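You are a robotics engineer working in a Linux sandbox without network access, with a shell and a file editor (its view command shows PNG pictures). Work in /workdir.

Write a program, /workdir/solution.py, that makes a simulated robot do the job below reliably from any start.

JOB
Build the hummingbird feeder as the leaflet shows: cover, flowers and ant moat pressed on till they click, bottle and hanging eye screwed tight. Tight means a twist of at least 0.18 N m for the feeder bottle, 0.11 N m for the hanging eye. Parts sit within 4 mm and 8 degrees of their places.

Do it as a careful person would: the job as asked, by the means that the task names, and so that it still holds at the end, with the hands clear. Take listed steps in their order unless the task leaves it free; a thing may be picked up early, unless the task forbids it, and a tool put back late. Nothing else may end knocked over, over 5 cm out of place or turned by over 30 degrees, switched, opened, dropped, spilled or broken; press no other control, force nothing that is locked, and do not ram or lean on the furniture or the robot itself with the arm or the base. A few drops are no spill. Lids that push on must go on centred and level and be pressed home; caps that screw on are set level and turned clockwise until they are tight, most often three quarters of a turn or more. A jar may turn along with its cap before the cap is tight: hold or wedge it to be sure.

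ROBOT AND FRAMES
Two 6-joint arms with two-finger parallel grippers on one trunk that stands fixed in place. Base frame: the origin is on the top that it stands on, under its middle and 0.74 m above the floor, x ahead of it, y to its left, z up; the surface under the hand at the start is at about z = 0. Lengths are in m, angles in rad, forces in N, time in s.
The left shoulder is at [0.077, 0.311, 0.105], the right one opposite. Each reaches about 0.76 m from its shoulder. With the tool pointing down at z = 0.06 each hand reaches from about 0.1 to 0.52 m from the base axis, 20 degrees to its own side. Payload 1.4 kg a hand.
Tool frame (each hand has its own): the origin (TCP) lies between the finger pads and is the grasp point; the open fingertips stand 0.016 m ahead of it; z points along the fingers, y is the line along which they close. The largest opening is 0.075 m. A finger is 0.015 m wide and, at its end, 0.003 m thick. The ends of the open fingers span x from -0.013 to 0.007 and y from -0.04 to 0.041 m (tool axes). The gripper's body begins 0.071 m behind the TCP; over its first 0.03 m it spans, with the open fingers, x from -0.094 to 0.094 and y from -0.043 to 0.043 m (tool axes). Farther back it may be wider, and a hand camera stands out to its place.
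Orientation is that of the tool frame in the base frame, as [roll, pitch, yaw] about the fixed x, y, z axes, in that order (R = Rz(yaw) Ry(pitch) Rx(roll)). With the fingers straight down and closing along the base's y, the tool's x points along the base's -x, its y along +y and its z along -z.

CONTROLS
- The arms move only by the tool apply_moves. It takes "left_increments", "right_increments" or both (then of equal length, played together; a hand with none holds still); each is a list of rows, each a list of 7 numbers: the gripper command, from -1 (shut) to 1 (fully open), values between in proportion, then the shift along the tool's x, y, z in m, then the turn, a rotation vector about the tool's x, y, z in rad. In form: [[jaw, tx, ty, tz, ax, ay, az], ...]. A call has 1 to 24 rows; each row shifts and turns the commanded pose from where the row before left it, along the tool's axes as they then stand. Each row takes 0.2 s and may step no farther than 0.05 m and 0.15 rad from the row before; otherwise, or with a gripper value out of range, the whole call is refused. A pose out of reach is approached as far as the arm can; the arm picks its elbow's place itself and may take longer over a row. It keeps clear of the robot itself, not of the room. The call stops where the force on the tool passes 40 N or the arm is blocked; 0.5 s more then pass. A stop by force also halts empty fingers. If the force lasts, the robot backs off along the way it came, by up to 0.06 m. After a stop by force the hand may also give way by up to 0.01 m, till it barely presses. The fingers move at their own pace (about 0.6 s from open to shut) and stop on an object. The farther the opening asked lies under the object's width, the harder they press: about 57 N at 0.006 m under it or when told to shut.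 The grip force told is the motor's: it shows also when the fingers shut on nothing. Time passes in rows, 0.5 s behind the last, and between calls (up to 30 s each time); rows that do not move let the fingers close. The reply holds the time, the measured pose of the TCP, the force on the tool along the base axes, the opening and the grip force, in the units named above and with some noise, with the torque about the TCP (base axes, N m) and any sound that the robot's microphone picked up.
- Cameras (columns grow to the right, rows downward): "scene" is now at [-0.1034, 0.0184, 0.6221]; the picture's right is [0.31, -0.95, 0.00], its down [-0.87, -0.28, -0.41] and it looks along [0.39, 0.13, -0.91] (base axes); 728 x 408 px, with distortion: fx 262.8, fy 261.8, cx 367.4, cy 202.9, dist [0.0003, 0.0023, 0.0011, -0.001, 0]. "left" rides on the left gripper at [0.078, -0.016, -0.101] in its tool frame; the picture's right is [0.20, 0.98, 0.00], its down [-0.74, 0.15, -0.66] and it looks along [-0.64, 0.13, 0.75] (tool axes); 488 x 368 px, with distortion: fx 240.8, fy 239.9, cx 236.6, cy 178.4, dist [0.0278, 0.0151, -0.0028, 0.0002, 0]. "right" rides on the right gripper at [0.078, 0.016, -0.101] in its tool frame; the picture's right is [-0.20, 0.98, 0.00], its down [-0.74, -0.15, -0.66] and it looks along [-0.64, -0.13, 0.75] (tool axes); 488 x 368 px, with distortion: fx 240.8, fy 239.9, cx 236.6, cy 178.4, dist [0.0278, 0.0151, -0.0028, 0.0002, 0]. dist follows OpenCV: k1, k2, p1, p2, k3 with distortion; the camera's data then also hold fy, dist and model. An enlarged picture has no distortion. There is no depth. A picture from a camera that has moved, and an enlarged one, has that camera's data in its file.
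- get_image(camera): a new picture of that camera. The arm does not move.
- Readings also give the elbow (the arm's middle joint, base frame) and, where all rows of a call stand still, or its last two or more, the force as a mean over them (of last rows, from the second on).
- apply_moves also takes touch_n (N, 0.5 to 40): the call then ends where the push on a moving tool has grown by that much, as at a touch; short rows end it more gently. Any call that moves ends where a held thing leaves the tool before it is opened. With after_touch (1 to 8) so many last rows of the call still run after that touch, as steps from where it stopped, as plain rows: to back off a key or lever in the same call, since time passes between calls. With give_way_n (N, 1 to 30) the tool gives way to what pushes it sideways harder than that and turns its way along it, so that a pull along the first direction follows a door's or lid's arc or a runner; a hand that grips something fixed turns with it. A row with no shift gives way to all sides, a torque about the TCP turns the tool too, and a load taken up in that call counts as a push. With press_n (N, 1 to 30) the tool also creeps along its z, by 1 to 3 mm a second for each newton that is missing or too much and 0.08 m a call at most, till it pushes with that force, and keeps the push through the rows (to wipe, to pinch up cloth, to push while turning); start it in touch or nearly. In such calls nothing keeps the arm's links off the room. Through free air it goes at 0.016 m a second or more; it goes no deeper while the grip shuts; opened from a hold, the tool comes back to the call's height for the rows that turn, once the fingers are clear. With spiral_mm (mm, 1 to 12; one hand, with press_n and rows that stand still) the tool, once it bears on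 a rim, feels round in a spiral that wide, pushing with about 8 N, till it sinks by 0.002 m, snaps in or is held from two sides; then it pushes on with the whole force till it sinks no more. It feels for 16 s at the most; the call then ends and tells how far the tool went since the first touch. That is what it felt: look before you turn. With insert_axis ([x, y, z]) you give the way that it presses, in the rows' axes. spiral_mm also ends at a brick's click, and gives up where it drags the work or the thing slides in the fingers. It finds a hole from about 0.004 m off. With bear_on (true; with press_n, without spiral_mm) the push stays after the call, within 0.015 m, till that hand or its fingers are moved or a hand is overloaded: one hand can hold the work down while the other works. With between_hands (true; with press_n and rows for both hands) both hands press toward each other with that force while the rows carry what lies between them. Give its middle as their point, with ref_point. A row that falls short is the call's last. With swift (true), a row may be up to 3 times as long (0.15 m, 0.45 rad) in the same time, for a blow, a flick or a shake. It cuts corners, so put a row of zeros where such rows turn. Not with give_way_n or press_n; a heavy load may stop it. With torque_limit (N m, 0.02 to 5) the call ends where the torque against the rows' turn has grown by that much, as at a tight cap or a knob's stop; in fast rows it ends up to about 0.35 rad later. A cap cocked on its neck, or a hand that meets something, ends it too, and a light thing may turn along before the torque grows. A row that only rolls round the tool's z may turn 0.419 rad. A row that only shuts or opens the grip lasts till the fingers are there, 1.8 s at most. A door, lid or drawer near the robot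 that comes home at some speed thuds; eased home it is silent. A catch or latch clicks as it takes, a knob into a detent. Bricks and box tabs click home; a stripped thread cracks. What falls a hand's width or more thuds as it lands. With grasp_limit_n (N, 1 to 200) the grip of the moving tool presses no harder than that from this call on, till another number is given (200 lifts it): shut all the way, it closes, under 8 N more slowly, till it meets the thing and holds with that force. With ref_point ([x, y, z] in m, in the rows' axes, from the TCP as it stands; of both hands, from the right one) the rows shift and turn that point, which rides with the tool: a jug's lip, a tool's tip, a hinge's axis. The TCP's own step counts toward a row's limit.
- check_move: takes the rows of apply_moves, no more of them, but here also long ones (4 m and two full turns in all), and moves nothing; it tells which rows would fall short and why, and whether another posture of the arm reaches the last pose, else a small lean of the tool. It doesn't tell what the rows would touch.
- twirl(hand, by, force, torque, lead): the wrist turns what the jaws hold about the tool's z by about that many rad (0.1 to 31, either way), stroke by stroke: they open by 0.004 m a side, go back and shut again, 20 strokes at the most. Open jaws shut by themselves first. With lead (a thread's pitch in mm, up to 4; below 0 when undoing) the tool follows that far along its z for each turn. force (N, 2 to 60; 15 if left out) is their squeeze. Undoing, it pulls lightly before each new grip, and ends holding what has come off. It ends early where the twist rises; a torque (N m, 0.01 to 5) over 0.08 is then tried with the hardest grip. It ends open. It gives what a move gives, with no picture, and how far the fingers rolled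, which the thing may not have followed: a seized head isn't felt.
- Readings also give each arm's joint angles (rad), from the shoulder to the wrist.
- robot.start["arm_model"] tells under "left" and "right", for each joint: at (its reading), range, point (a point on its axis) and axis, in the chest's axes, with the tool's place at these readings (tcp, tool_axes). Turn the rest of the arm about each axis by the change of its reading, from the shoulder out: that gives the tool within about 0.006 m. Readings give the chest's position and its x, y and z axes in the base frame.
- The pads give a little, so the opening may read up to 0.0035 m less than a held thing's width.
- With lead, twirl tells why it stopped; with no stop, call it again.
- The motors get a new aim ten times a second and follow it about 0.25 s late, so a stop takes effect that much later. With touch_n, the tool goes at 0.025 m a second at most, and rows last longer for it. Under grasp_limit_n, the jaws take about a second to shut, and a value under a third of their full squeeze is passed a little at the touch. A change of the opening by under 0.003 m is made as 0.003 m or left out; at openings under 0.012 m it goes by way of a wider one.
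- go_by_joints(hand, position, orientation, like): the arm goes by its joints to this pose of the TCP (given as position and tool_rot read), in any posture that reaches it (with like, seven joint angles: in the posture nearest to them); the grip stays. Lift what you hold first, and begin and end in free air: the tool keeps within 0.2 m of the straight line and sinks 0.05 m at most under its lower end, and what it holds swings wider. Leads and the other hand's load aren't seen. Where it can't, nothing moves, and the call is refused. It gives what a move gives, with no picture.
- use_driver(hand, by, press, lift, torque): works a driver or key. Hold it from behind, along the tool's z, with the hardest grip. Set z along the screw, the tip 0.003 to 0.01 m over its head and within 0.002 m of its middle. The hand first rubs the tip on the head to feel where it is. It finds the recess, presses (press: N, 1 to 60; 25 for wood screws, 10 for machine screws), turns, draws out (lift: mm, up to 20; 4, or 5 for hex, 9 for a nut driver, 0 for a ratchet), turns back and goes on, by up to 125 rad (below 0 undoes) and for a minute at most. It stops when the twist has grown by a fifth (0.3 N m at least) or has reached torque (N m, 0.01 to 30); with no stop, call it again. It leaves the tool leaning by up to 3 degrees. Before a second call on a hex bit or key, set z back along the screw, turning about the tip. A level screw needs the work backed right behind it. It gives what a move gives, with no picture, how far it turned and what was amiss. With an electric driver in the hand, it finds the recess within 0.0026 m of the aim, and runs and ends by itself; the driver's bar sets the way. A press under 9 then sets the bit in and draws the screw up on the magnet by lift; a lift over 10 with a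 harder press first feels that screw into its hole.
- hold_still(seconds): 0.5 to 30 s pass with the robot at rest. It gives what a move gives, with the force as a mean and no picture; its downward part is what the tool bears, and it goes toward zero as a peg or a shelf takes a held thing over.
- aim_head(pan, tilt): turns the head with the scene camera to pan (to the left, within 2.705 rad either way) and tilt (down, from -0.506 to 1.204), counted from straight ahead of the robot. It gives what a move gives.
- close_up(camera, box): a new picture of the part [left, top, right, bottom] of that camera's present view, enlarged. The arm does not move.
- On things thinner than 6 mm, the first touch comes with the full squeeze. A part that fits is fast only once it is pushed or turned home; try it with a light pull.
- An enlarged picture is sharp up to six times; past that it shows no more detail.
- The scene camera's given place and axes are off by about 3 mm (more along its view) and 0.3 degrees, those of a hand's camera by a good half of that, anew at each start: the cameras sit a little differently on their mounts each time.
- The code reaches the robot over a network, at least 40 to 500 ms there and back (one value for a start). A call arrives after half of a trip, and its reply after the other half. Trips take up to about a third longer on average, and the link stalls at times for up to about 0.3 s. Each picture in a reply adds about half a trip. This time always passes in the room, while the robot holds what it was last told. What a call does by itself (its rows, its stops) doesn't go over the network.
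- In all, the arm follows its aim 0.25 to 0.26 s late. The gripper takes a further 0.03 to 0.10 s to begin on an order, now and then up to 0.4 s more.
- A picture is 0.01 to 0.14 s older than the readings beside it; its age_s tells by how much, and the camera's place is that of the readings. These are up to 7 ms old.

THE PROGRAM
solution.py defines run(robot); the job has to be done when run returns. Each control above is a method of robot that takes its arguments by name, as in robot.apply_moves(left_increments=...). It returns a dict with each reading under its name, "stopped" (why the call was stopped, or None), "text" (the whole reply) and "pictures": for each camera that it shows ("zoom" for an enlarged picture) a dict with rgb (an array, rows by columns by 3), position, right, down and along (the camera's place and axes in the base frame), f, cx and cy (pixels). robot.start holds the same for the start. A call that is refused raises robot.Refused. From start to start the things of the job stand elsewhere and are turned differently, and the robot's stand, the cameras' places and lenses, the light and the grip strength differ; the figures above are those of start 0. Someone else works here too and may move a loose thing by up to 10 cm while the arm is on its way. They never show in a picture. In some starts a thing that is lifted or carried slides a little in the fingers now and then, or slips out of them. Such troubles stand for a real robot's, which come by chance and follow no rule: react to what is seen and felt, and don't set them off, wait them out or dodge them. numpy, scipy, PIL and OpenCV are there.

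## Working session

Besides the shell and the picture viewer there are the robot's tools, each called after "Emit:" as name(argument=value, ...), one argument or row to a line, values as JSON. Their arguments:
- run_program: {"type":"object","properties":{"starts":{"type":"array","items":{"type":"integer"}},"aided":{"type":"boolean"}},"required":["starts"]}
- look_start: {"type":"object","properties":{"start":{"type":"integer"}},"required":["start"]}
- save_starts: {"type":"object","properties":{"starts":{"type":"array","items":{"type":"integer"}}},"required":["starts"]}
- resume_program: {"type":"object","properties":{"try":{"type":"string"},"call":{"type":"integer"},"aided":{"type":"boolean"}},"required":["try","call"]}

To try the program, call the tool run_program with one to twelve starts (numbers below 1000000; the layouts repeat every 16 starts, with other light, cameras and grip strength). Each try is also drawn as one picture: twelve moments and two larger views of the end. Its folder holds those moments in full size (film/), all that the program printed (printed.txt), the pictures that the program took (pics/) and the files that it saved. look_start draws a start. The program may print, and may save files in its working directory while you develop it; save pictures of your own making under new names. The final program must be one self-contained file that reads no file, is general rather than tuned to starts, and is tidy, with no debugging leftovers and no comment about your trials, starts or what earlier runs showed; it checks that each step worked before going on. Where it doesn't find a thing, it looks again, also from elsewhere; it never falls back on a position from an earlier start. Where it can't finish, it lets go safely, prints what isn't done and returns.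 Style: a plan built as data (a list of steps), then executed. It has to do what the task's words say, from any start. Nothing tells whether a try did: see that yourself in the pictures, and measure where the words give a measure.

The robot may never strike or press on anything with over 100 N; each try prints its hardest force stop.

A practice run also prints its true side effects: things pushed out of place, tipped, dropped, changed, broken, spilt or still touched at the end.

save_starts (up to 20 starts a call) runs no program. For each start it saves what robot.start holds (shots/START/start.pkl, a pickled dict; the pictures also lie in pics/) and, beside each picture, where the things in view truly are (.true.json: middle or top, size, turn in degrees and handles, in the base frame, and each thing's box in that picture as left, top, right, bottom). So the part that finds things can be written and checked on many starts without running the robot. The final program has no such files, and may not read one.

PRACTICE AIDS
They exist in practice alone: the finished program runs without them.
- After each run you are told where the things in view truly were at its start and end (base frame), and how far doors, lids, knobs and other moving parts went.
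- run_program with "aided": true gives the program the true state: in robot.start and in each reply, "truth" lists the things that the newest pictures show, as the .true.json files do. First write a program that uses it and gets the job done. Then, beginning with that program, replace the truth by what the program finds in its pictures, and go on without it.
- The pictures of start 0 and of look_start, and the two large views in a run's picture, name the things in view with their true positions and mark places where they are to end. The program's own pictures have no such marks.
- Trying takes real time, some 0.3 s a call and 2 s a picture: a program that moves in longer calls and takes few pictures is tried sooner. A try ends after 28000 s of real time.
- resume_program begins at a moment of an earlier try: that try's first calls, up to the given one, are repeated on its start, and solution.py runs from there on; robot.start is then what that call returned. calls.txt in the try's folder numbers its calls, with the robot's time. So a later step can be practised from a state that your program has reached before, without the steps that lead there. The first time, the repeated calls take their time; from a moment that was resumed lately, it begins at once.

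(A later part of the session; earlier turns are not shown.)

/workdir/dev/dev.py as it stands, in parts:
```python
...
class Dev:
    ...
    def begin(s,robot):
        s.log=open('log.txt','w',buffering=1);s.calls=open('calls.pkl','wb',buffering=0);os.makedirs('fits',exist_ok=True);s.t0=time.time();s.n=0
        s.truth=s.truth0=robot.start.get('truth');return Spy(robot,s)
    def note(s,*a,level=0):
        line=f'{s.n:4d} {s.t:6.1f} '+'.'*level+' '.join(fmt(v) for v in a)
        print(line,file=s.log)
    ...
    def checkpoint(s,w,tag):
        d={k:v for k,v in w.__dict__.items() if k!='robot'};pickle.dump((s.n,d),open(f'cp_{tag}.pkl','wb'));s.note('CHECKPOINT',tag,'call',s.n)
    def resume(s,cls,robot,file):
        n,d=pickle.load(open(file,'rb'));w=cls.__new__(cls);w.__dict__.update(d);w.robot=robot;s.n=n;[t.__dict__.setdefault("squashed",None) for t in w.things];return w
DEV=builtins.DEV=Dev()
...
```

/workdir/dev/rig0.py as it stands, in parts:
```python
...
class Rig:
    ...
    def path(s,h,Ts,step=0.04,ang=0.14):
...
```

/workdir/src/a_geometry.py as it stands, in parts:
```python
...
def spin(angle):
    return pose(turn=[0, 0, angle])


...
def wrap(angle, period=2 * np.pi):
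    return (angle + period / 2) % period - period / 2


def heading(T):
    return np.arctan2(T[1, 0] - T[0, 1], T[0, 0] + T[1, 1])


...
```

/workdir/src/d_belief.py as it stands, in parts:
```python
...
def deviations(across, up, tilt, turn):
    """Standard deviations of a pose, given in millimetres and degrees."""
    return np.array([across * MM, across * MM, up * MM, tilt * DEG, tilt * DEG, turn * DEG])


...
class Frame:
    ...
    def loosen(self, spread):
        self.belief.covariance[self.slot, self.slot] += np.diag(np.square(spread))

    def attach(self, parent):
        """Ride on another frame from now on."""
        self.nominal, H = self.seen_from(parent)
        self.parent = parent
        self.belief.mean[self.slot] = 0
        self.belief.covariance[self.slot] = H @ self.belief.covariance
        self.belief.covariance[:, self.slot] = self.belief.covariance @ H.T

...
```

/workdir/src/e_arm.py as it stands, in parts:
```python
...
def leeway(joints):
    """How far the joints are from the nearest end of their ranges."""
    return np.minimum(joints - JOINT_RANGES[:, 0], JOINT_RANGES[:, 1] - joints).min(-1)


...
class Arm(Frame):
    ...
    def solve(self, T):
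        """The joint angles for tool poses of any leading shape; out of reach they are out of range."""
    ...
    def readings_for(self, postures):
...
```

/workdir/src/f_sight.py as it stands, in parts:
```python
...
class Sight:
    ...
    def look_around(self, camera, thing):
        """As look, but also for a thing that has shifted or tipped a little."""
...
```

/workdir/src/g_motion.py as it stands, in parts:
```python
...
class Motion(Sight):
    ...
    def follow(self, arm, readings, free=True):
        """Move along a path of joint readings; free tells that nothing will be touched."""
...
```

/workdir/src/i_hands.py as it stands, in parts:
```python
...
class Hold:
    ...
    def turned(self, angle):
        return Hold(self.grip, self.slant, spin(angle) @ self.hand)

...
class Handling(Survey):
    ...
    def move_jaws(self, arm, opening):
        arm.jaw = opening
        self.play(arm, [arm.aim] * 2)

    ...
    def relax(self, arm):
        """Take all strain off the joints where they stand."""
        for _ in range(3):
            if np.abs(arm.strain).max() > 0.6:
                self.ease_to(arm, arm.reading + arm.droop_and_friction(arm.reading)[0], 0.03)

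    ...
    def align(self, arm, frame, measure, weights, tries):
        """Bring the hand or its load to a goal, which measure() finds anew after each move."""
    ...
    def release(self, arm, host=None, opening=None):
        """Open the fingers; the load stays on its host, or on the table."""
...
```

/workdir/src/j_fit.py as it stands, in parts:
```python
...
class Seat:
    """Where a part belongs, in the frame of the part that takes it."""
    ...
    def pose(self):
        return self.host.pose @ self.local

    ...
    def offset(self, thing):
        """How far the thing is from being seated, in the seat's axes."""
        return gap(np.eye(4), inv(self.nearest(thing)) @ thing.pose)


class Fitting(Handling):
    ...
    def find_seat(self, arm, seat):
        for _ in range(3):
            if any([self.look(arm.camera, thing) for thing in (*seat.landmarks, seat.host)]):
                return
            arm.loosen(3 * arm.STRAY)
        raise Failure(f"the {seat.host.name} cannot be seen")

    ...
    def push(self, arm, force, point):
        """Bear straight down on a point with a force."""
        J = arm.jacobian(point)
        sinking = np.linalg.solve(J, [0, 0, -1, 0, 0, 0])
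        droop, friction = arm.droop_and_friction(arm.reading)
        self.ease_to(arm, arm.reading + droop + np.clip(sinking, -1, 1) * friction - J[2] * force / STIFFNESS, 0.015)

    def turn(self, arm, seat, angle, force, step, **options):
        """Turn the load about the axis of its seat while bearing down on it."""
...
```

```bash
cd /workdir && cat src/i_hands.py src/j_fit.py dev/dev.py dev/ed.py dev/lag.py solution.py tmp/sol_ring.py
```

```text
from h_setup import *  # BUILD


# --------------------------------------------------------------------------------------
# Handling: choosing a hold, picking up, passing from arm to arm by way of the table, letting go
# --------------------------------------------------------------------------------------

SLANTS = np.arange(-0.2, 0.95, 0.1)
HOVER = 15 * MM
JAW_MARGIN = 16 * MM
RELAY_COST = 1.0
NO_WAY = 1e3


@dataclass
class Hold:
    """A grip with the hand's pose in the part's frame."""
    grip: Grip
    slant: float
    hand: np.ndarray

    def turned(self, angle):
        return Hold(self.grip, self.slant, spin(angle) @ self.hand)

    @property
    def opening(self):
        return min(WIDEST, self.grip.width * MM + JAW_MARGIN)


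@lru_cache
def holds_for(name):
    return [Hold(grip, slant, grip.hand(turn, slant))
            for grip in KINDS[name].grips for turn in grip.headings for slant in SLANTS]


class Handling(Survey):
    def overhang(self, thing, T, hands):
        """How far a thing at a pose stands up above the fingertips."""
        return thing.bulk(T)[:, 3].max() - hands[..., 2, 3] - FINGERTIP * hands[..., 2, 2]

    def efforts(self, arm, thing, T, at_seat=False, holds=None):
        """For each hold (rows) and each of its like turns (columns), how awkward it is with the thing at a pose."""
        holds, turns = holds or holds_for(thing.name), thing.kind.turns()
        hands = T @ np.array([spin(turn) for turn in turns]) @ np.array([[hold.hand] for hold in holds])
        above = hands.copy()
        above[..., 2, 3] += np.maximum(self.overhang(thing, T, hands), thing.kind.entry * MM) + HOVER
        postures, offset = arm.solve(hands), arm.reading - arm.posture
        spare = np.minimum(leeway(postures + offset), leeway(arm.solve(above) + offset))
        cylinders = self.obstacles(arm, [thing])
        surrounds = (norm(cylinders[:, :2] - T[:2, 3]) < 5 * MM) & (cylinders[:, 3] > thing.bulk(T)[0, 3]) & at_seat
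        cylinders = np.vstack([cylinders[~surrounds], self.furniture()])
        room, widths = np.zeros(spare.shape), np.array([[hold.opening] for hold in holds])
        for width in np.unique(widths):
            some = (spare > 0.05) & (widths == width)
            if some.any():
                room[some] = self.clearance(arm, postures[some], width, cylinders, floor=-0.02)
        room = np.minimum(room, (hands @ arm.camera.nominal)[..., 2, 3] - LOW_THINGS - 0.022)
        reach = norm(hands[..., :2, 3] - arm.base[:2, 3])
        effort = (0.06 / np.maximum(spare, 0.01) + 4 * MM / np.maximum(room, MM) + 2 * reach ** 2
                  + 4 * (1 + hands[..., 2, 2]) + 0.05 * postures[..., 5] ** 2)
        usable = (room > 2 * MM) & np.array([[hold.grip.for_fitting or not at_seat] for hold in holds])
        return np.where(usable, effort, NO_WAY)

    def transfer(self, thing, origins, targets):
        """The cost, arm and hold of the easiest carry, given each arm's efforts at its two ends."""
        total = np.array([origin + target.min(1, keepdims=True) for origin, target in zip(origins, targets)])
        arm, hold, turn = np.unravel_index(total.argmin(), total.shape)
        return total.min(), self.arms[arm], holds_for(thing.name)[hold].turned(thing.kind.turns()[turn])

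    def free_spots(self, thing, count):
        """Poses on the bare table between the arms at which a thing may be set down."""
        dish, spots = self.all("dish")[0], []
        jig = apply(dish.pose, np.vstack([around(4, np.pi / 4) * 0.085, around(4) * 0.06]))
        cylinders = np.vstack([self.obstacles(self.arms[0], [thing]), self.furniture(), jig[:, [0, 1, 2, 2]] * [1, 1, 0, 0] + [0, 0, 0.045, 0]]
                              + [[*other.home[:2], 0.06, 0] for other in self.things if other.kind.rest and other.found])
        for x, y, turn in self.random.uniform([0.08, -0.2, -np.pi], [0.45, 0.25, np.pi], (3000, 3)):
            T = pose([x, y, 0]) @ spin(turn)
            if len(spots) < count and distances(thing.bulk(T)[:, [0, 1, 3, 2]] * [1, 1, 0, 1], cylinders) > 0.012:
                spots.append(T)
        return spots

    def next_carry(self, thing, goal):
        """The cost, arm and hold with which to carry a thing to its seat; also a spot where it
        has to be set down and taken anew, if that is the easier way."""
        origins = [self.efforts(arm, thing, thing.pose) for arm in self.arms]
        targets = [self.efforts(arm, thing, goal, at_seat=True) for arm in self.arms]
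        ways = [(*self.transfer(thing, origins, targets), None)]
        for spot in self.free_spots(thing, 60) if ways[0][0] > 2 + RELAY_COST else []:
            between = [self.efforts(arm, thing, spot) for arm in self.arms]
            cost, arm, hold = self.transfer(thing, origins, between)
            ways.append((cost + self.transfer(thing, between, targets)[0] + RELAY_COST, arm, hold, spot))
        return min(ways, key=lambda way: way[0])

    def move_jaws(self, arm, opening):
        arm.jaw = opening
        self.play(arm, [arm.aim] * 2)

    def ease_to(self, arm, aim, step):
        count = int(np.abs(aim - arm.aim).max() / step) + 2
        self.play(arm, [*np.linspace(arm.aim, aim, count)[1:], aim, aim])

    def relax(self, arm):
        """Take all strain off the joints where they stand."""
        for _ in range(3):
            if np.abs(arm.strain).max() > 0.6:
                self.ease_to(arm, arm.reading + arm.droop_and_friction(arm.reading)[0], 0.03)

    def make_way(self, arm):
        self.stand_aside(self.arms[arm is self.arms[0]])

    def align(self, arm, frame, measure, weights, tries):
        """Bring the hand or its load to a goal, which measure() finds anew after each move."""
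        for attempt in range(tries + 1):
            goal = measure()
            error = gap(frame.pose, goal)
            DEV.note("  align", error[:3] / MM, error[3:] / DEG, weights @ error)  # DEV
            if np.abs(weights @ error).max() < 1.1 + 0.15 * attempt or attempt == tries:
                return error
            self.trim(arm, frame, goal, weights)

    def take_hold(self, arm, thing, hold):
        def measure():
            if not self.look_around(arm.camera, thing):
                thing.found = False
                raise Failure(f"the {thing.name} is not where it was")
            return thing.pose @ hold.hand

        self.make_way(arm)
        height = self.overhang(thing, thing.pose, thing.pose @ hold.hand) + HOVER
        arm.jaw = hold.opening
        self.travel(arm, arm.solve(raised(thing.pose @ hold.hand, height)))
        self.align(arm, arm.hand, lambda: raised(measure(), height), np.diag(1 / deviations(3, 8, 2.5, 3)), 3)
        self.straight(arm, raised(thing.pose @ hold.hand, 0.5 * MM))
        self.align(arm, arm.hand, measure, np.diag(1 / deviations(1.2, 1.0, 1.2, 2)), 3)
        self.move_jaws(arm, (hold.grip.width - 1.5) * MM if thing.kind.soft else 0.0)
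        DEV.note("gripped", thing.name, arm.opening / MM, hold.grip.width)  # DEV
        if not -4 < arm.opening / MM - hold.grip.width < 3:
            raise Failure(f"the fingers did not close on the {thing.name}")
        thing.attach(arm.hand)
        thing.loosen(deviations(0.7, 0.5, 1.2, 1.5))
        arm.load, arm.hold = thing, hold
        if thing.kind.soft:
            across, share = thing.local[1, :3], 1 - arm.opening / MM / hold.grip.width
            thing.squashed = ring_shape(pose(turn=np.eye(3) - share * np.outer(across, across)))

    def pick(self, arm, thing, hold):
        self.take_hold(arm, thing, hold)
        self.straight(arm, raised(arm.hand.pose, max(thing.kind.entry * MM + HOVER, 0.025)), 4 * MM, free=False)
        self.check_load(arm)

    def check_load(self, arm):
        """See how the load lies in the fingers."""
        thing = arm.load
        if arm.opening < 1.5 * MM or not self.look_around(arm.camera, thing):
            raise Failure(f"the {thing.name} has slipped from the fingers")

    def release(self, arm, host=None, opening=None):
        """Open the fingers; the load stays on its host, or on the table."""
        self.relax(arm)
        thing, arm.load = arm.load, None
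        thing.squashed = None
        thing.attach(host)
        thing.loosen(deviations(0.7, 1.5, 1.5, 1.5))
        self.move_jaws(arm, min(WIDEST, opening or arm.opening + 12 * MM))

    def withdraw(self, arm, thing):
        height = self.overhang(thing, thing.pose, arm.hand.pose) + HOVER
        if height > 0:
            self.straight(arm, raised(arm.hand.pose, height))

    def set_down(self, arm, spot):
        thing = arm.load
        self.travel(arm, arm.solve(raised(spot, HOVER + 10 * MM) @ inv(thing.local)))
        self.check_load(arm)
        self.straight(arm, raised(spot, -3 * MM) @ inv(thing.local), 4 * MM, free=False)
        self.release(arm)
        thing.place(None, pose([*thing.pose[:2, 3], 0]) @ spin(heading(thing.pose)), deviations(3, 0.5, 0.3, 3))
        self.withdraw(arm, thing)
from i_hands import *  # BUILD


# --------------------------------------------------------------------------------------
# Fitting: entering a seat, pressing home, screwing tight
# --------------------------------------------------------------------------------------

@dataclass
class Seat:
    """Where a part belongs, in the frame of the part that takes it."""
    host: Thing
    local: np.ndarray
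    landmarks: tuple = ()

    @property
    def pose(self):
        return self.host.pose @ self.local

    def nearest(self, thing):
        """The seated pose that is turned most nearly as the thing is now."""
        turn = heading(inv(self.pose) @ thing.pose)
        folds = thing.kind.folds
        return self.pose @ spin(turn - wrap(turn, 2 * np.pi / folds) if folds else turn)

    def offset(self, thing):
        """How far the thing is from being seated, in the seat's axes."""
        return gap(np.eye(4), inv(self.nearest(thing)) @ thing.pose)


class Fitting(Handling):
    def present(self, arm, seat):
        """Carry the load to a place above its seat."""
        thing = arm.load
        turns = thing.kind.turns()
        effort = self.efforts(arm, thing, seat.pose, at_seat=True, holds=[Hold(arm.hold.grip, 0, inv(thing.local))])[0]
        goal = seat.pose @ spin(turns[effort.argmin()])
        self.travel(arm, arm.solve(raised(goal, thing.kind.entry * MM + HOVER) @ inv(thing.local)))

    def find_seat(self, arm, seat):
        for _ in range(3):
            if any([self.look(arm.camera, thing) for thing in (*seat.landmarks, seat.host)]):
                return
            arm.loosen(3 * arm.STRAY)
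        raise Failure(f"the {seat.host.name} cannot be seen")

    def measure(self, arm, seat):
        """Look at the load and its seat; returns the load's offset from being seated."""
        self.check_load(arm)
        self.find_seat(arm, seat)
        DEV.note("  offset", seat.offset(arm.load)[:3] / MM, seat.offset(arm.load)[3:] / DEG)  # DEV
        return seat.offset(arm.load)

    def hover(self, arm, seat, height, tolerance, tries):
        """Line the load up at a height from which the shoulder alone swings it into the seat's mouth."""
        thing = arm.load
        swing = arm.jacobian(thing.pose[:3, 3])[:, 1]
        swing /= swing[2]

        def goal():
            self.measure(arm, seat)
            return nudge(seat.nearest(thing) @ pose(UP * thing.kind.entry * MM), swing * height)

        self.align(arm, thing, goal, (np.eye(6) - np.outer(swing - np.eye(6)[2], np.eye(6)[2])) / tolerance[:, None], tries)

    def dip(self, arm, seat, depth):
        """Swing the load down by the shoulder alone, to a depth below the seat's mouth."""
        thing = arm.load
        drop = seat.offset(thing)[2] - thing.kind.entry * MM + depth
        step = -np.eye(6)[1] * drop / arm.jacobian(thing.pose[:3, 3])[2, 1]
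        self.follow(arm, arm.reading + np.outer([0.5, 1], step), free=False)

    def enter(self, arm, seat):
        """Bring the load into the mouth of its seat."""
        mouth = arm.load.kind.entry * MM
        self.measure(arm, seat)
        for attempt in range(8):
            self.lower(arm, seat, mouth + 3.5 * MM)
            self.hover(arm, seat, 3.2 * MM, deviations(0.45, 2, 0.9, 1.3), 3)
            self.dip(arm, seat, 4.5 * MM)
            if self.measure(arm, seat)[2] < mouth - 2 * MM:
                return
        raise Failure(f"the {arm.load.name} did not enter its seat")

    def lower(self, arm, seat, height):
        """Move the load straight to a height over its seated pose."""
        thing = arm.load
        self.straight(arm, seat.nearest(thing) @ pose(UP * height) @ inv(thing.local), 3 * MM, free=False)

    def push(self, arm, force, point):
        """Bear straight down on a point with a force."""
        J = arm.jacobian(point)
        sinking = np.linalg.solve(J, [0, 0, -1, 0, 0, 0])
        droop, friction = arm.droop_and_friction(arm.reading)
        self.ease_to(arm, arm.reading + droop + np.clip(sinking, -1, 1) * friction - J[2] * force / STIFFNESS, 0.015)

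    def turn(self, arm, seat, angle, force, step, **options):
        """Turn the load about the axis of its seat while bearing down on it."""
        axis, start = seat.pose, arm.hand.pose
        angles = np.linspace(0, angle, int(abs(angle) / step) + 2)[1:]
        readings = arm.readings_for(arm.solve(np.array([axis @ spin(a) @ inv(axis) @ start for a in angles])))
        aims = []
        for before, reading in zip([arm.reading, *readings], readings):
            droop, friction = arm.droop_and_friction(reading)
            J = joint_motions(link_frames(arm.carrier, arm.true_joints(reading)), axis[:3, 3])
            strain = np.clip(10 * (reading - before) / abs(angles[0]), -1, 1)
            aims.append(reading + droop + strain * friction - J[2] * force / STIFFNESS)
        return self.play(arm, aims, **options)

    def press(self, arm, point):
        """Push harder and harder until a snap is heard; tells whether it was."""
        for force in (6, 14, 21, 28, 34):
            if "snap" not in arm.heard:
                self.push(arm, force, point)
                DEV.note("  pushed", force, arm.force, arm.heard)  # DEV
        self.relax(arm)
        return "snap" in arm.heard
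"""Development hooks (not part of the final program)."""
import sys,os,pickle,builtins,time,re
os.environ.setdefault('OMP_NUM_THREADS','1')
sys.path[:0]=['/workdir/src','/workdir/dev','/workdir']
import numpy as np,cv2
from c_vision import *
def fmt(v):
    if isinstance(v,(float,np.floating)): return f'{v:.2f}'
    if isinstance(v,np.ndarray): return '['+' '.join(f'{x:.1f}' for x in v.ravel())+']'
    return str(v)
def overlay(P,items,blockers=(),s=1.5,gain=1.0):
    im=cv2.resize(np.clip(P.rgb[:,:,::-1]*gain,0,255).astype(np.uint8),None,fx=s,fy=s,interpolation=cv2.INTER_CUBIC)
    for i,(sh,T) in enumerate(items):
        e=P.visible_edges(sh,T,[x for j,x in enumerate(items) if j!=i]+list(blockers),4)
        px=(P.project(apply(T,e.points))+0.5)*s-0.5
        for p,l in zip(px,e.outer): cv2.circle(im,(int(p[0]*16),int(p[1]*16)),10,(0,255,255) if l else (255,255,0),-1,cv2.LINE_AA,4)
    return im
KNOWN=re.compile(r'^(time_s|(left|right)_|chest|head pan|(left|right) joints allow)')
class Spy:
    def __init__(s,robot,dev): s._r=robot;s._d=dev;s.start=robot.start;s.Refused=robot.Refused
    def __getattr__(s,name):
        def f(**k):
            r=getattr(s._r,name)(**k);d=s._d;d.n+=1
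            if 'time_s' in r:d.t=r['time_s']
            if r.get('truth'): d.truth=r['truth']
            pickle.dump((d.n,name,k,{a:b for a,b in r.items() if a!='pictures'}),d.calls)
            if name!='close_up':
                x=[l for l in r['text'].split('\n') if l and not KNOWN.match(l) and not l.startswith('truth')]
                if x or r['stopped']: d.note('!!',name,r['stopped'],' | '.join(x)[:400])
            return r
        return f
class Dev:
    n=0;t=0;truth=None;log=None
    def begin(s,robot):
        s.log=open('log.txt','w',buffering=1);s.calls=open('calls.pkl','wb',buffering=0);os.makedirs('fits',exist_ok=True);s.t0=time.time();s.n=0
        s.truth=s.truth0=robot.start.get('truth');return Spy(robot,s)
    def note(s,*a,level=0):
        line=f'{s.n:4d} {s.t:6.1f} '+'.'*level+' '.join(fmt(v) for v in a)
        print(line,file=s.log)
    def say(s,*a): s.note(*a);print(' '.join(fmt(v) for v in a))
    def looked(s,w,P,cam,thing,expected,fit,surprise):
        g=gap(expected,fit.pose)
        s.note('look',cam.name,thing.name,'sup',fit.support,fit.count,'sur',round(surprise),'d',g[:3]/MM,g[3:]/DEG,'at',thing.local[:3,3]/MM,lean(thing.pose)/DEG,level=1)
        if s.log:
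            bl=w.blockers(cam,thing)
            cv2.imwrite(f'fits/{s.n:04d}_{thing.name}.jpg',overlay(P,[(thing.shape,fit.pose)],bl))
            back=inv(cam.pose)
            pickle.dump(dict(png=cv2.imencode('.png',P.rgb)[1],f=P.f,middle=P.middle,cam=cam.name,campose=cam.pose,name=thing.name,expected=expected,fit=fit.pose,support=fit.support,held=any(a.load is thing for a in w.arms),
                others=[(o.name,back@o.pose) for o in w.things if o.found and o is not thing],hands=[(a.opening,back@a.hand.pose) for a in w.arms]),open(f'fits/{s.n:04d}_{thing.name}.pkl','wb'))
    def played(s,w,arm,reply): s.note('  at',arm.name,arm.hand.pose[:3,3]/MM,'F',arm.force,'M',arm.moment*100,'w',arm.opening/MM,'strain',arm.strain,level=2)
    def shot(s,w,cam,T,r,tag):
        P=w.snap(cam,T+around(8)@cam.pose[:3,:3].T*r);cv2.imwrite(f'fits/{s.n:04d}_{tag}.png',P.rgb[:,:,::-1])
    def checkpoint(s,w,tag):
        d={k:v for k,v in w.__dict__.items() if k!='robot'};pickle.dump((s.n,d),open(f'cp_{tag}.pkl','wb'));s.note('CHECKPOINT',tag,'call',s.n)
    def resume(s,cls,robot,file):
        n,d=pickle.load(open(file,'rb'));w=cls.__new__(cls);w.__dict__.update(d);w.robot=robot;s.n=n;[t.__dict__.setdefault("squashed",None) for t in w.things];return w
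DEV=builtins.DEV=Dev()
def calls(run):
    f=open(f'{run}/calls.pkl','rb');C={}
    while True:
        try: n,name,k,r=pickle.load(f)
        except Exception: return C
        C[n]=(name,k,r)
def loadfit(f):
    from b_parts import KINDS,gripper_shape,BOARD
    d=pickle.load(open(f,'rb'));d['P']=Picture(dict(rgb=cv2.imdecode(d['png'],1),f=d['f'],cx=d['middle'][0]+.5,cy=d['middle'][1]+.5))
    d['block']=[(KINDS[n].shape,T) for n,T in d['others']]+[(gripper_shape(round(o,4)),T) for o,T in d['hands']];d['T']=d['fit'];d['file']=f
    W=d['campose']@d['fit']
    if d['name'] in('flower','eye','bottle') and W[2,3]<0.011: d['block'].append((BOARD,inv(d['campose'])@pose([*W[:2,3],0])))
    return d
def sub(file,*pairs):
    p='/workdir/'+file;s=open(p).read()
    for a,b in zip(pairs[::2],pairs[1::2]):
        if isinstance(a,tuple):
            i=s.index(a[0]);j=s.index(a[1],i+1) if a[1] else len(s);s=s[:i]+b+s[j:]
        else:
            assert s.count(a)>=1,('missing',a);s=s.replace(a,b)
    open(p,'w').write(s)
import sys;sys.path.insert(0,'/workdir/dev')
from dev import *
from j_fit import *
def chain(parts):
    C={}
    for run,upto in parts:
        C.update({k:v for k,v in calls('/workdir/runs/'+run).items() if k<=upto})
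    return C
def lags(C,start,h='left'):
    s=pickle.load(open(f'/workdir/shots/{start}/start.pkl','rb'));arm=Arm(Belief(),h,s);T=arm.read_pose(s);q=arm.reading;out=[]
    for n in sorted(C):
        name,k,r=C[n]
        if name!='apply_moves' or h+'_increments' not in k:continue
        A=[]
        for row in k[h+'_increments']:T=T@pose(row[1:4],row[4:]);A.append(arm.solve(T))
        q2=arm.solve(arm.read_pose(r));out.append(dict(n=n,A=np.array(A),q0=q,q=q2,r=r,w=arm.weight(q2)));q=q2
    return arm,out
def plot(series,file,W=1300,H=230):
    ims=[]
    for title,pts in series:
        im=np.full((H,W,3),255,np.uint8);P=np.array([p[:2] for p in pts]);lo,hi=P.min(0),P.max(0)
        for x,y,c in pts:cv2.circle(im,(int(10+(x-lo[0])/(hi[0]-lo[0])*(W-20)),int(H-10-(y-lo[1])/(hi[1]-lo[1])*(H-20))),2,[(0,0,255),(255,0,0),(0,160,0),(0,0,0)][c],-1)
        y0=int(H-10+lo[1]/(hi[1]-lo[1])*(H-20));cv2.line(im,(0,y0),(W,y0),(160,160,160));cv2.putText(im,f'{title} x {lo[0]:.2f}..{hi[0]:.2f} y {lo[1]:.2f}..{hi[1]:.2f}',(5,14),0,.45,(0,0,0));im[-1]=0;ims.append(im)
    cv2.imwrite(file,np.vstack(ims))
import sys;sys.path.insert(0,'/workdir/dev')
from dev import *
from j_fit import *
Z=lambda z,x=0:pose([x*MM,0,z*MM])
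def run(robot):
    w=DEV.resume(Fitting,DEV.begin(robot),'/workdir/runs/018_start0/cp_overbottle.pkl')
    arm=w.arms[0];t=arm.load;cover=w.all('cover')[0];seat=Seat(cover,Z(14.7));T0=t.pose
    for k in range(14):
        g=nudge(T0,w.random.normal(0,1,6)*deviations(1.2,0,0,0));n=DEV.n;w.trim(arm,t,g,np.diag(1/deviations(.4,2,.9,1.3)));print(DEV.n-n,fmt(gap(t.pose,g)[:3]/MM),end=' ')
    w.enter(arm,seat);w.lower(arm,seat,7*MM);w.push(arm,6,t.pose[:3,3]);w.measure(arm,seat);DEV.checkpoint(w,'inbottle')
    print(arm.reading)
    h0=heading(t.pose)
    for k in range(30):
        if leeway(arm.reading)<0.15:break
        w.turn(arm,seat,-0.1,6,0.05);DEV.note('turned',wrap(heading(t.pose)-h0),arm.moment[2]*100,arm.force,seat.offset(t)[:3]/MM)
    w.measure(arm,seat);DEV.checkpoint(w,'s1')
import sys;sys.path.insert(0,'/workdir/dev')
from dev import *
from j_fit import *
Z=lambda z,x=0:pose([x*MM,0,z*MM])
def run(robot):
    w=DEV.resume(Fitting,DEV.begin(robot),'/workdir/runs/015_start0/cp_flower.pkl')
    arm=w.arms[0];cover=w.all('cover')[0]
    def done():
        w.release(arm,seat.host);w.withdraw(arm,t)
        if t.name=='ring':t.place(cover,seat.local,deviations(.5,2,3,1))
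        w.find_seat(arm,seat);w.look_around(arm.camera,t);o=seat.offset(t);DEV.say('off',o[:3]/MM,o[3:]/DEG,arm.heard);t.fitted=True
    seat=Seat(cover,pose(around(4,np.pi/4)[1]*.042+UP*2.6*MM));t=w.all('flower')[1];arm.heard=''
    c,arm,h=w.transfer(t,*[[w.efforts(a,t,t.pose,True) for a in w.arms]]*2)
    w.take_hold(arm,t,h);w.press(arm,t.pose[:3,3]);done()
    seat=Seat(cover,Z(10.7));t=w.all('ring')[0];arm.heard=''
    c,arm,h,spot=w.next_carry(t,raised(seat.pose,.017));w.pick(arm,t,h);DEV.checkpoint(w,'ringheld');w.present(arm,seat)
    w.hover(arm,seat,HOVER,deviations(2,8,1,2),2)
    w.lower(arm,seat,20*MM);w.hover(arm,seat,3*MM,deviations(.4,1.5,.8,1.2),5)
    w.lower(arm,seat,14*MM);w.measure(arm,seat);done()
    DEV.shot(w,arm.camera,t.pose[:3,3],0.03,'ring');DEV.checkpoint(w,'ring')
    seat=Seat(cover,Z(14.7));t=w.all('bottle')[0]
    c,arm,h,spot=w.next_carry(t,seat.pose);w.pick(arm,t,h)
    DEV.shot(w,w.scene,seat.pose[:3,3],0.03,'ring')
    w.present(arm,seat)
    w.hover(arm,seat,HOVER,deviations(2,8,1,2),2)
    DEV.shot(w,arm.camera,t.pose[:3,3],0.04,'over');DEV.shot(w,w.scene,t.pose[:3,3],0.04,'over');DEV.checkpoint(w,'overbottle')
    w.lower(arm,seat,16*MM);w.hover(arm,seat,3*MM,deviations(.4,1.5,.8,1.2),5)
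    w.lower(arm,seat,7*MM);w.measure(arm,seat);w.push(arm,5,t.pose[:3,3]);w.measure(arm,seat);DEV.checkpoint(w,'inbottle')
```

```bash
cd /workdir && grep -v '^ *[0-9]* *[0-9.]* \.\.' runs/020_start0/log.txt | tail -60; ls start0/pics pics | head -40; cat shots/0/pics/*scene.true.json | head -c 3000
```

```text
 681  902.5 .  trim [-1.1 0.4 -0.2 -0.1 0.2 -0.0] step [0.0 0.0 1.5 0.0 0.0 -1.9] got [-0.3 0.2 -0.2 -0.0 -0.1 -0.3]
 682  903.5 .  trim [-0.9 0.8 -0.2 -0.1 0.2 -0.0] step [0.0 0.0 1.7 0.0 0.0 0.0] got [0.7 0.2 5.4 -0.6 0.5 0.6]
 683  904.5 .  trim [1.6 -1.9 0.5 -0.3 -0.1 -0.1] step [0.0 0.0 -3.2 0.0 0.0 -4.0] got [-1.2 -0.8 -2.9 -0.3 -2.0 -3.1]
 684  905.6 .  trim [7.9 0.9 0.0 -0.2 0.2 -0.1] step [6.5 9.6 -9.2 0.0 0.0 6.7] got [6.1 11.1 -11.0 0.0 1.0 4.0]
 685  906.6 .  trim [-0.4 1.5 -0.0 -0.2 0.1 -0.2] step [0.0 -1.9 1.8 0.0 0.0 6.7] got [-1.0 -0.6 0.6 -1.0 1.9 3.8]
 686  907.6 .  trim [0.2 3.1 0.0 -0.1 0.1 0.0] step [4.1 -2.4 2.4 0.0 0.0 0.0] got [-0.9 -0.2 0.1 0.1 -2.5 -1.8]
 687  908.6 .  trim [0.6 3.4 0.0 -0.2 0.2 0.0] step [4.7 -2.1 2.1 0.0 0.0 0.0] got [0.5 0.1 -0.5 0.4 0.1 0.5]
 688  909.6 .  trim [0.4 3.1 -0.0 -0.2 0.2 0.1] step [4.2 -1.8 2.1 0.0 0.0 0.0] got [2.3 -0.9 3.8 0.1 0.2 0.3]
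 689  910.7 .  trim [1.5 -0.3 0.3 -0.3 0.0 -0.1] step [0.0 0.0 -2.0 0.0 0.0 3.8] got [0.8 0.4 -0.3 0.0 1.7 2.7]
 690  911.7 .  trim [0.6 -1.3 0.3 -0.3 -0.0 -0.1] step [0.0 0.0 -1.6 0.0 0.0 -4.3] got [-2.1 0.1 -0.1 -0.1 -0.5 -2.0]
 691  912.7 .  trim [2.1 1.1 0.3 -0.3 0.0 0.0] step [3.1 0.0 -1.5 0.0 0.0 0.0] got [1.1 -0.2 -2.9 1.1 -1.3 -0.8]
 692  912.7 .look left bottle sup 0.88 667 sur 1 d [-0.1 -0.0 0.0] [-0.1 1.4 -1.2] at [13.7 0.5 70.9] 0.54
 693  912.7 .look left cover sup 0.88 500 sur 1 d [-0.3 -0.0 -0.5] [-0.1 0.0 0.0] at [-0.2 -0.1 22.0] 0.08
 693  912.7   offset [-0.2 2.3 27.1] [-0.1 0.5 0.0]
 695  915.6 .look left bottle sup 0.88 666 sur 0 d [-0.1 0.0 0.0] [-0.0 -0.0 -0.1] at [13.7 0.4 70.9] 0.15
 696  915.6 .look left cover sup 0.90 471 sur 2 d [0.2 -0.2 -0.2] [0.0 -0.0 -0.0] at [-0.2 -0.1 22.0] 0.08
 696  915.6   offset [1.0 1.2 17.4] [0.0 -0.1 -0.0]
 696  915.6   align [-0.8 0.7 -1.2] [-0.3 -0.6 -0.0] [-1.4 1.2 -0.6 -0.5 -0.9 -0.0]
 697  918.0 .  trim [-1.4 1.2 -0.6 -0.5 -0.9 -0.0] step [0.0 -17.6 21.7 -15.5 0.0 1.4] got [-0.0 -15.4 16.6 -14.1 -0.2 2.1]
 698  919.0 .  trim [-1.6 1.0 -0.4 0.0 -0.1 -0.0] step [0.0 0.0 3.2 0.0 0.0 0.0] got [-0.2 2.0 -0.4 0.4 0.0 -0.3]
 699  920.0 .  trim [-1.9 1.0 -0.3 0.0 -0.1 -0.0] step [0.0 -1.3 3.7 0.0 0.0 -1.4] got [0.9 0.6 -0.6 0.9 1.0 -0.1]
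 700  921.0 .  trim [-1.9 0.3 -0.3 0.0 -0.2 -0.1] step [0.0 0.0 3.1 0.0 0.0 -5.2] got [-0.8 -0.3 0.7 -0.4 -1.5 -1.7]
 701  922.0 .  trim [-1.4 0.8 -0.3 -0.0 -0.1 -0.1] step [0.0 0.0 2.8 0.0 0.0 0.0] got [-1.0 0.3 3.0 -0.3 0.4 0.9]
 702  922.0 .look left bottle sup 0.88 671 sur 0 d [-0.0 0.0 0.0] [-0.0 0.1 -0.1] at [13.7 0.4 70.9] 0.59
 703  922.0 .look left cover sup 0.89 464 sur 0 d [-0.2 -0.2 -0.0] [-0.0 -0.0 -0.0] at [-0.2 -0.1 22.0] 0.08
 703  922.0   offset [0.5 0.4 16.0] [0.5 -0.4 0.0]
 703  922.0   align [0.1 0.2 0.2] [-0.0 -0.2 -0.0] [0.1 0.4 0.1 -0.0 -0.1 -0.0]
 705  924.6 .look left bottle sup 0.86 640 sur 13 d [-0.3 0.3 0.4] [-0.5 -0.1 -0.2] at [13.6 0.4 70.9] 0.73
 706  924.6 .look left cover sup 0.85 437 sur 25 d [-1.0 0.7 -0.1] [0.3 0.0 -0.0] at [-0.2 -0.1 22.0] 0.10
 706  924.6   offset [0.1 0.1 8.4] [-0.5 0.4 -0.0]
 709  928.3 .look left bottle sup 0.86 635 sur 7 d [-0.2 0.2 0.3] [-0.4 -0.1 -0.2] at [13.6 0.4 71.0] 0.07
 710  928.3 .look left cover sup 0.85 435 sur 10 d [0.3 -0.8 -0.2] [-0.2 -0.0 -0.0] at [-0.2 -0.1 22.0] 0.10
 710  928.3   offset [-0.1 0.0 8.1] [0.1 -0.0 0.0]
 710  928.3 CHECKPOINT inbottle call 710
 711  930.3 turned -0.08 10.00 [-0.6 0.5 4.3] [0.5 0.4 8.3]
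 712  931.5 turned -0.17 10.00 [-1.0 0.1 2.7] [0.3 0.5 8.2]
 713  932.8 turned -0.26 3.00 [-1.4 0.1 2.3] [0.7 0.4 7.9]
 714  934.0 turned -0.35 9.00 [-1.9 0.9 3.0] [0.7 0.4 7.9]
 715  935.2 turned -0.44 9.00 [-2.3 0.4 3.3] [0.5 0.4 8.0]
 716  936.4 turned -0.53 11.00 [-2.4 0.9 4.6] [0.4 0.5 8.0]
 717  937.7 turned -0.62 8.00 [-1.7 0.9 4.4] [0.5 0.5 7.9]
 718  938.9 turned -0.71 11.00 [-2.5 -0.7 3.7] [0.6 0.6 7.8]
 719  940.1 turned -0.80 7.00 [-2.1 0.9 3.3] [1.2 0.9 7.8]
 720  941.4 turned -0.89 9.00 [-2.9 1.4 2.4] [0.9 0.8 7.7]
 721  942.6 turned -0.98 12.00 [-2.3 1.3 2.4] [1.2 1.0 7.6]
 722  943.8 turned -1.07 8.00 [-2.9 0.2 2.4] [1.4 1.0 7.7]
 723  945.1 turned -1.16 7.00 [-4.8 0.5 2.1] [1.2 0.9 7.4]
 724  946.3 turned -1.26 10.00 [-3.6 1.5 2.5] [1.1 0.6 7.3]
 725  947.5 turned -1.35 11.00 [-3.5 2.1 2.1] [1.2 0.7 7.3]
 726  948.8 turned -1.45 9.00 [-4.2 0.6 2.1] [1.4 1.2 7.2]
 727  950.0 turned -1.54 13.00 [-3.5 0.7 2.5] [1.2 0.6 7.3]
 728  951.2 turned -1.64 7.00 [-3.8 0.3 2.4] [1.5 0.8 7.2]
 729  952.6 turned -1.74 10.00 [-4.3 0.1 2.6] [2.0 1.3 7.0]
 730  953.9 turned -1.84 11.00 [-3.6 0.9 2.8] [2.5 2.0 7.1]
 731  955.1 turned -1.93 5.00 [-3.5 2.3 2.8] [2.6 2.1 7.1]
 732  956.3 turned -2.02 12.00 [-2.3 0.6 2.5] [2.6 1.8 7.0]
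 733  956.3 .look left bottle sup 0.86 641 sur 50 d [0.2 -0.6 -0.9] [1.1 0.2 0.0] at [14.8 0.3 70.7] 0.72
 734  956.3 .look left cover sup 0.88 448 sur 7 d [-1.6 0.2 0.9] [-0.2 -0.1 -0.2] at [-0.2 -0.1 22.0] 0.12
 734  956.3   offset [0.3 0.6 7.1] [0.3 -0.2 0.0]
 734  956.3 CHECKPOINT s1 call 734
pics:

start0/pics:
000_left.json
000_left.png
000_right.json
000_right.png
000_scene.json
000_scene.png
{"time_s": 0.0, "things": [{"name": "float valve", "centre": [0.293, 0.004, 0.009], "size": [0.054, 0.054, 0.018], "yaw": -90.0, "tilt": 0, "foot_top_z": [0.0, 0.018], "box": [409, 162, 428, 180]}, {"name": "perch", "centre": [0.4, -0.011, 0.005], "size": [0.039, 0.044, 0.01], "yaw": 173.0, "tilt": 0, "foot_top_z": [0.0, 0.01], "box": [422, 135, 438, 150]}, {"name": "perch", "centre": [0.342, -0.076, 0.005], "size": [0.039, 0.044, 0.01], "yaw": 175.0, "tilt": 0, "foot_top_z": [0.0, 0.01], "box": [441, 156, 457, 172]}, {"name": "perch", "centre": [0.416, -0.151, 0.005], "size": [0.039, 0.044, 0.01], "yaw": -162.0, "tilt": 0, "foot_top_z": [0.0, 0.01], "box": [474, 143, 491, 156]}, {"name": "perch", "centre": [0.321, -0.217, 0.005], "size": [0.039, 0.044, 0.01], "yaw": 159.0, "tilt": 0, "foot_top_z": [0.0, 0.01], "box": [490, 177, 507, 194]}, {"name": "sealing ring", "centre": [0.371, 0.363, 0.023], "size": [0.029, 0.029, 0.004], "yaw": -96.0, "tilt": 0, "foot_top_z": [0.021, 0.025], "box": [303, 109, 312, 118]}, {"name": "feeder cover", "centre": [0.187, -0.142, 0.014], "size": [0.133, 0.133, 0.028], "yaw": -113.0, "tilt": 0, "foot_top_z": [0.0, 0.028], "box": [438, 196, 492, 246]}, {"name": "flower port", "centre": [0.312, 0.512, 0.016], "size": [0.028, 0.028, 0.019], "yaw": -96.0, "tilt": 0, "foot_top_z": [0.006, 0.025], "box": [248, 112, 258, 120]}, {"name": "flower port",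 "centre": [0.306, 0.457, 0.016], "size": [0.028, 0.028, 0.019], "yaw": -96.0, "tilt": 0, "foot_top_z": [0.006, 0.025], "box": [263, 118, 274, 126]}, {"name": "flower port", "centre": [0.3, 0.403, 0.016], "size": [0.028, 0.028, 0.019], "yaw": -96.0, "tilt": 0, "foot_top_z": [0.006, 0.025], "box": [279, 123, 291, 132]}, {"name": "flower port", "centre": [0.294, 0.348, 0.016], "size": [0.028, 0.028, 0.019], "yaw": -96.0, "tilt": 0, "foot_top_z": [0.006, 0.025], "box": [296, 130, 307, 139]}, {"name": "feeder bottle", "centre": [0.384, 0.477, 0.059], "size": [0.056, 0.056, 0.109], "yaw": -96.0, "tilt": 0, "foot_top_z": [0.004, 0.113], "box": [257, 78, 283, 107]}, {"name": "ant moat", "centre": [0.287, -0.311, 0.017], "size": [0.05, 0.05, 0.033], "yaw": -99.0, "tilt": 0, "foot_top_z": [0.0, 0.033], "box": [529, 192, 553, 212]}, {"name": "hanging eye", "centre": [0.378, 0.422, 0.026], "size": [0.033, 0.016, 0.045], "yaw": -96.0, "tilt": 0, "foot_top_z": [0.004, 0.049], "box": [285, 100, 295, 111]}, {"name": "parts board", "centre": [0.349, 0.433, 0.011], "size": [0.23, 0.15, 0.021], "yaw": -96.0, "tilt": 0, "foot_top_z": [0.0, 0.021], "box": [245, 90, 330, 150]}, {"name": "feeder dish", "centre": [0.288, 0.15, 0.02], "size": [0.156, 0.156, 0.028], "yaw": -90.0, "tilt": 0, "foot_top_z": [0.006, 0.034], "box": [339, 132, 396, 182]}]}
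```

View /workdir/start0/pics/000_scene.png

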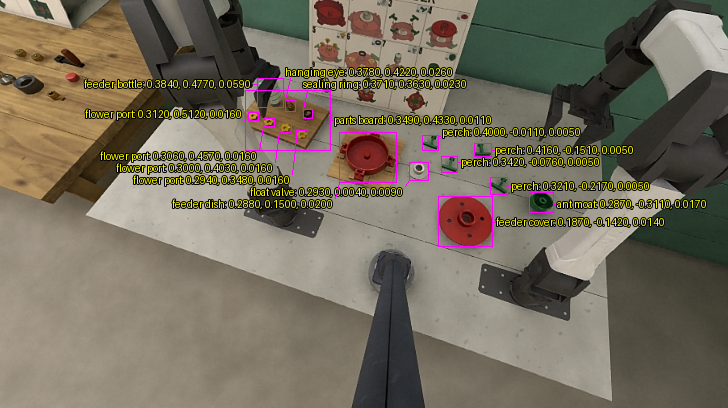

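```bash
cd /workdir && cat > solution.py <<'E'
import sys;sys.path.insert(0,'/workdir/dev')
from dev import *
from j_fit import *
Z=lambda z,x=0:pose([x*MM,0,z*MM])
def run(robot):
    w=DEV.resume(Fitting,DEV.begin(robot),'/workdir/runs/020_start0/cp_s1.pkl')
    arm=w.arms[0];t=arm.load;cover=w.all('cover')[0];seat=Seat(cover,Z(14.7))
    hold=arm.hold;total=-2.02
    for s in range(3):
        w.release(arm,cover,0.075)
        axis=seat.pose;start=t.pose@hold.hand
        ang=np.arange(0.1,5,0.1);P=arm.solve(np.array([axis@spin(a)@inv(axis)@start for a in ang]))
        ok=np.cumprod((leeway(P+arm.reading-arm.posture)>0.1)|(ang<0.3))>0
        w.follow(arm,arm.readings_for(P[ok]));hold=hold.turned(ang[ok][-1])
        def measure():
            w.find_seat(arm,seat);w.look_around(arm.camera,t);DEV.note('offset',seat.offset(t)[:3]/MM,seat.offset(t)[3:]/DEG);return t.pose@hold.hand
        w.align(arm,arm.hand,measure,np.diag(1/deviations(1.2,2,1.2,5)),3)
        w.move_jaws(arm,0);t.attach(arm.hand);t.loosen(deviations(.7,.5,1.2,1.5));arm.load=t
        w.push(arm,4,t.pose[:3,3]);w.measure(arm,seat);DEV.checkpoint(w,f'g{s}')
        for k in range(100):
            if leeway(arm.reading)<0.15 and k>5:break
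            h0=heading(t.pose)
            w.turn(arm,seat,-0.06,4,0.06);d=wrap(heading(t.pose)-h0);total+=d
            DEV.note('turned',total,d*1000,arm.moment[2]*100,arm.force,seat.offset(t)[:3]/MM,(arm.aim-arm.reading)*1000)
            if d>-0.02:
                DEV.checkpoint(w,'tight');w.relax(arm);w.measure(arm,seat);return
E
```

```text
(no output)
```

Emit:
resume_program(
  try="020_start0",
  call=734,
)

```text
start 0: the program ran to its end; ended at 1255 s after 269 calls; force stops 0; side effects: bf bottle is still touched; picture: runs/021_start0/film.png
truly, at the start (base frame, m): float valve middle [0.293, 0.004, 0.009], turned -90.0 degrees; perch middle [0.4, -0.011, 0.005], turned 173.0 degrees; perch middle [0.342, -0.076, 0.005], turned 175.0 degrees; perch middle [0.416, -0.151, 0.005], turned -162.0 degrees; perch middle [0.321, -0.217, 0.005], turned 159.0 degrees; sealing ring middle [0.371, 0.363, 0.023], turned -96.0 degrees; feeder cover middle [0.187, -0.142, 0.014], turned -113.0 degrees; flower port middle [0.312, 0.512, 0.016], turned -96.0 degrees; flower port middle [0.306, 0.457, 0.016], turned -96.0 degrees; flower port middle [0.3, 0.403, 0.016], turned -96.0 degrees; flower port middle [0.294, 0.348, 0.016], turned -96.0 degrees; feeder bottle middle [0.384, 0.477, 0.059], turned -96.0 degrees; ant moat middle [0.287, -0.311, 0.017], turned -99.0 degrees; hanging eye middle [0.378, 0.422, 0.026], turned -96.0 degrees; parts board middle [0.349, 0.433, 0.011], turned -96.0 degrees; feeder dish middle [0.288, 0.15, 0.02], turned -90.0 degrees
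truly, at the end (base frame, m): float valve middle [0.289, 0.151, 0.021], turned -61.0 degrees; perch middle [0.368, 0.15, 0.023], turned 0.0 degrees; perch middle [0.21, 0.15, 0.026], turned -180.0 degrees; perch middle [0.289, 0.072, 0.026], turned -90.0 degrees; perch middle [0.289, 0.23, 0.024], turned 90.0 degrees; sealing ring middle [0.289, 0.15, 0.042], turned -4.0 degrees; feeder cover middle [0.289, 0.151, 0.044], turned -90.0 degrees; flower port middle [0.319, 0.181, 0.04], turned 120.0 degrees; flower port middle [0.259, 0.121, 0.043], turned -179.0 degrees; flower port middle [0.259, 0.181, 0.042], turned -60.0 degrees; flower port middle [0.319, 0.121, 0.042], turned -120.0 degrees; feeder bottle middle [0.29, 0.152, 0.101], turned 103.0 degrees; ant moat middle [0.287, -0.311, 0.017], turned -99.0 degrees; hanging eye middle [0.378, 0.422, 0.026], turned -96.0 degrees; feeder dish middle [0.289, 0.151, 0.022], turned -90.0 degrees; leaflet middle [0.565, 0.195, 0.133], turned -89.0 degrees
```

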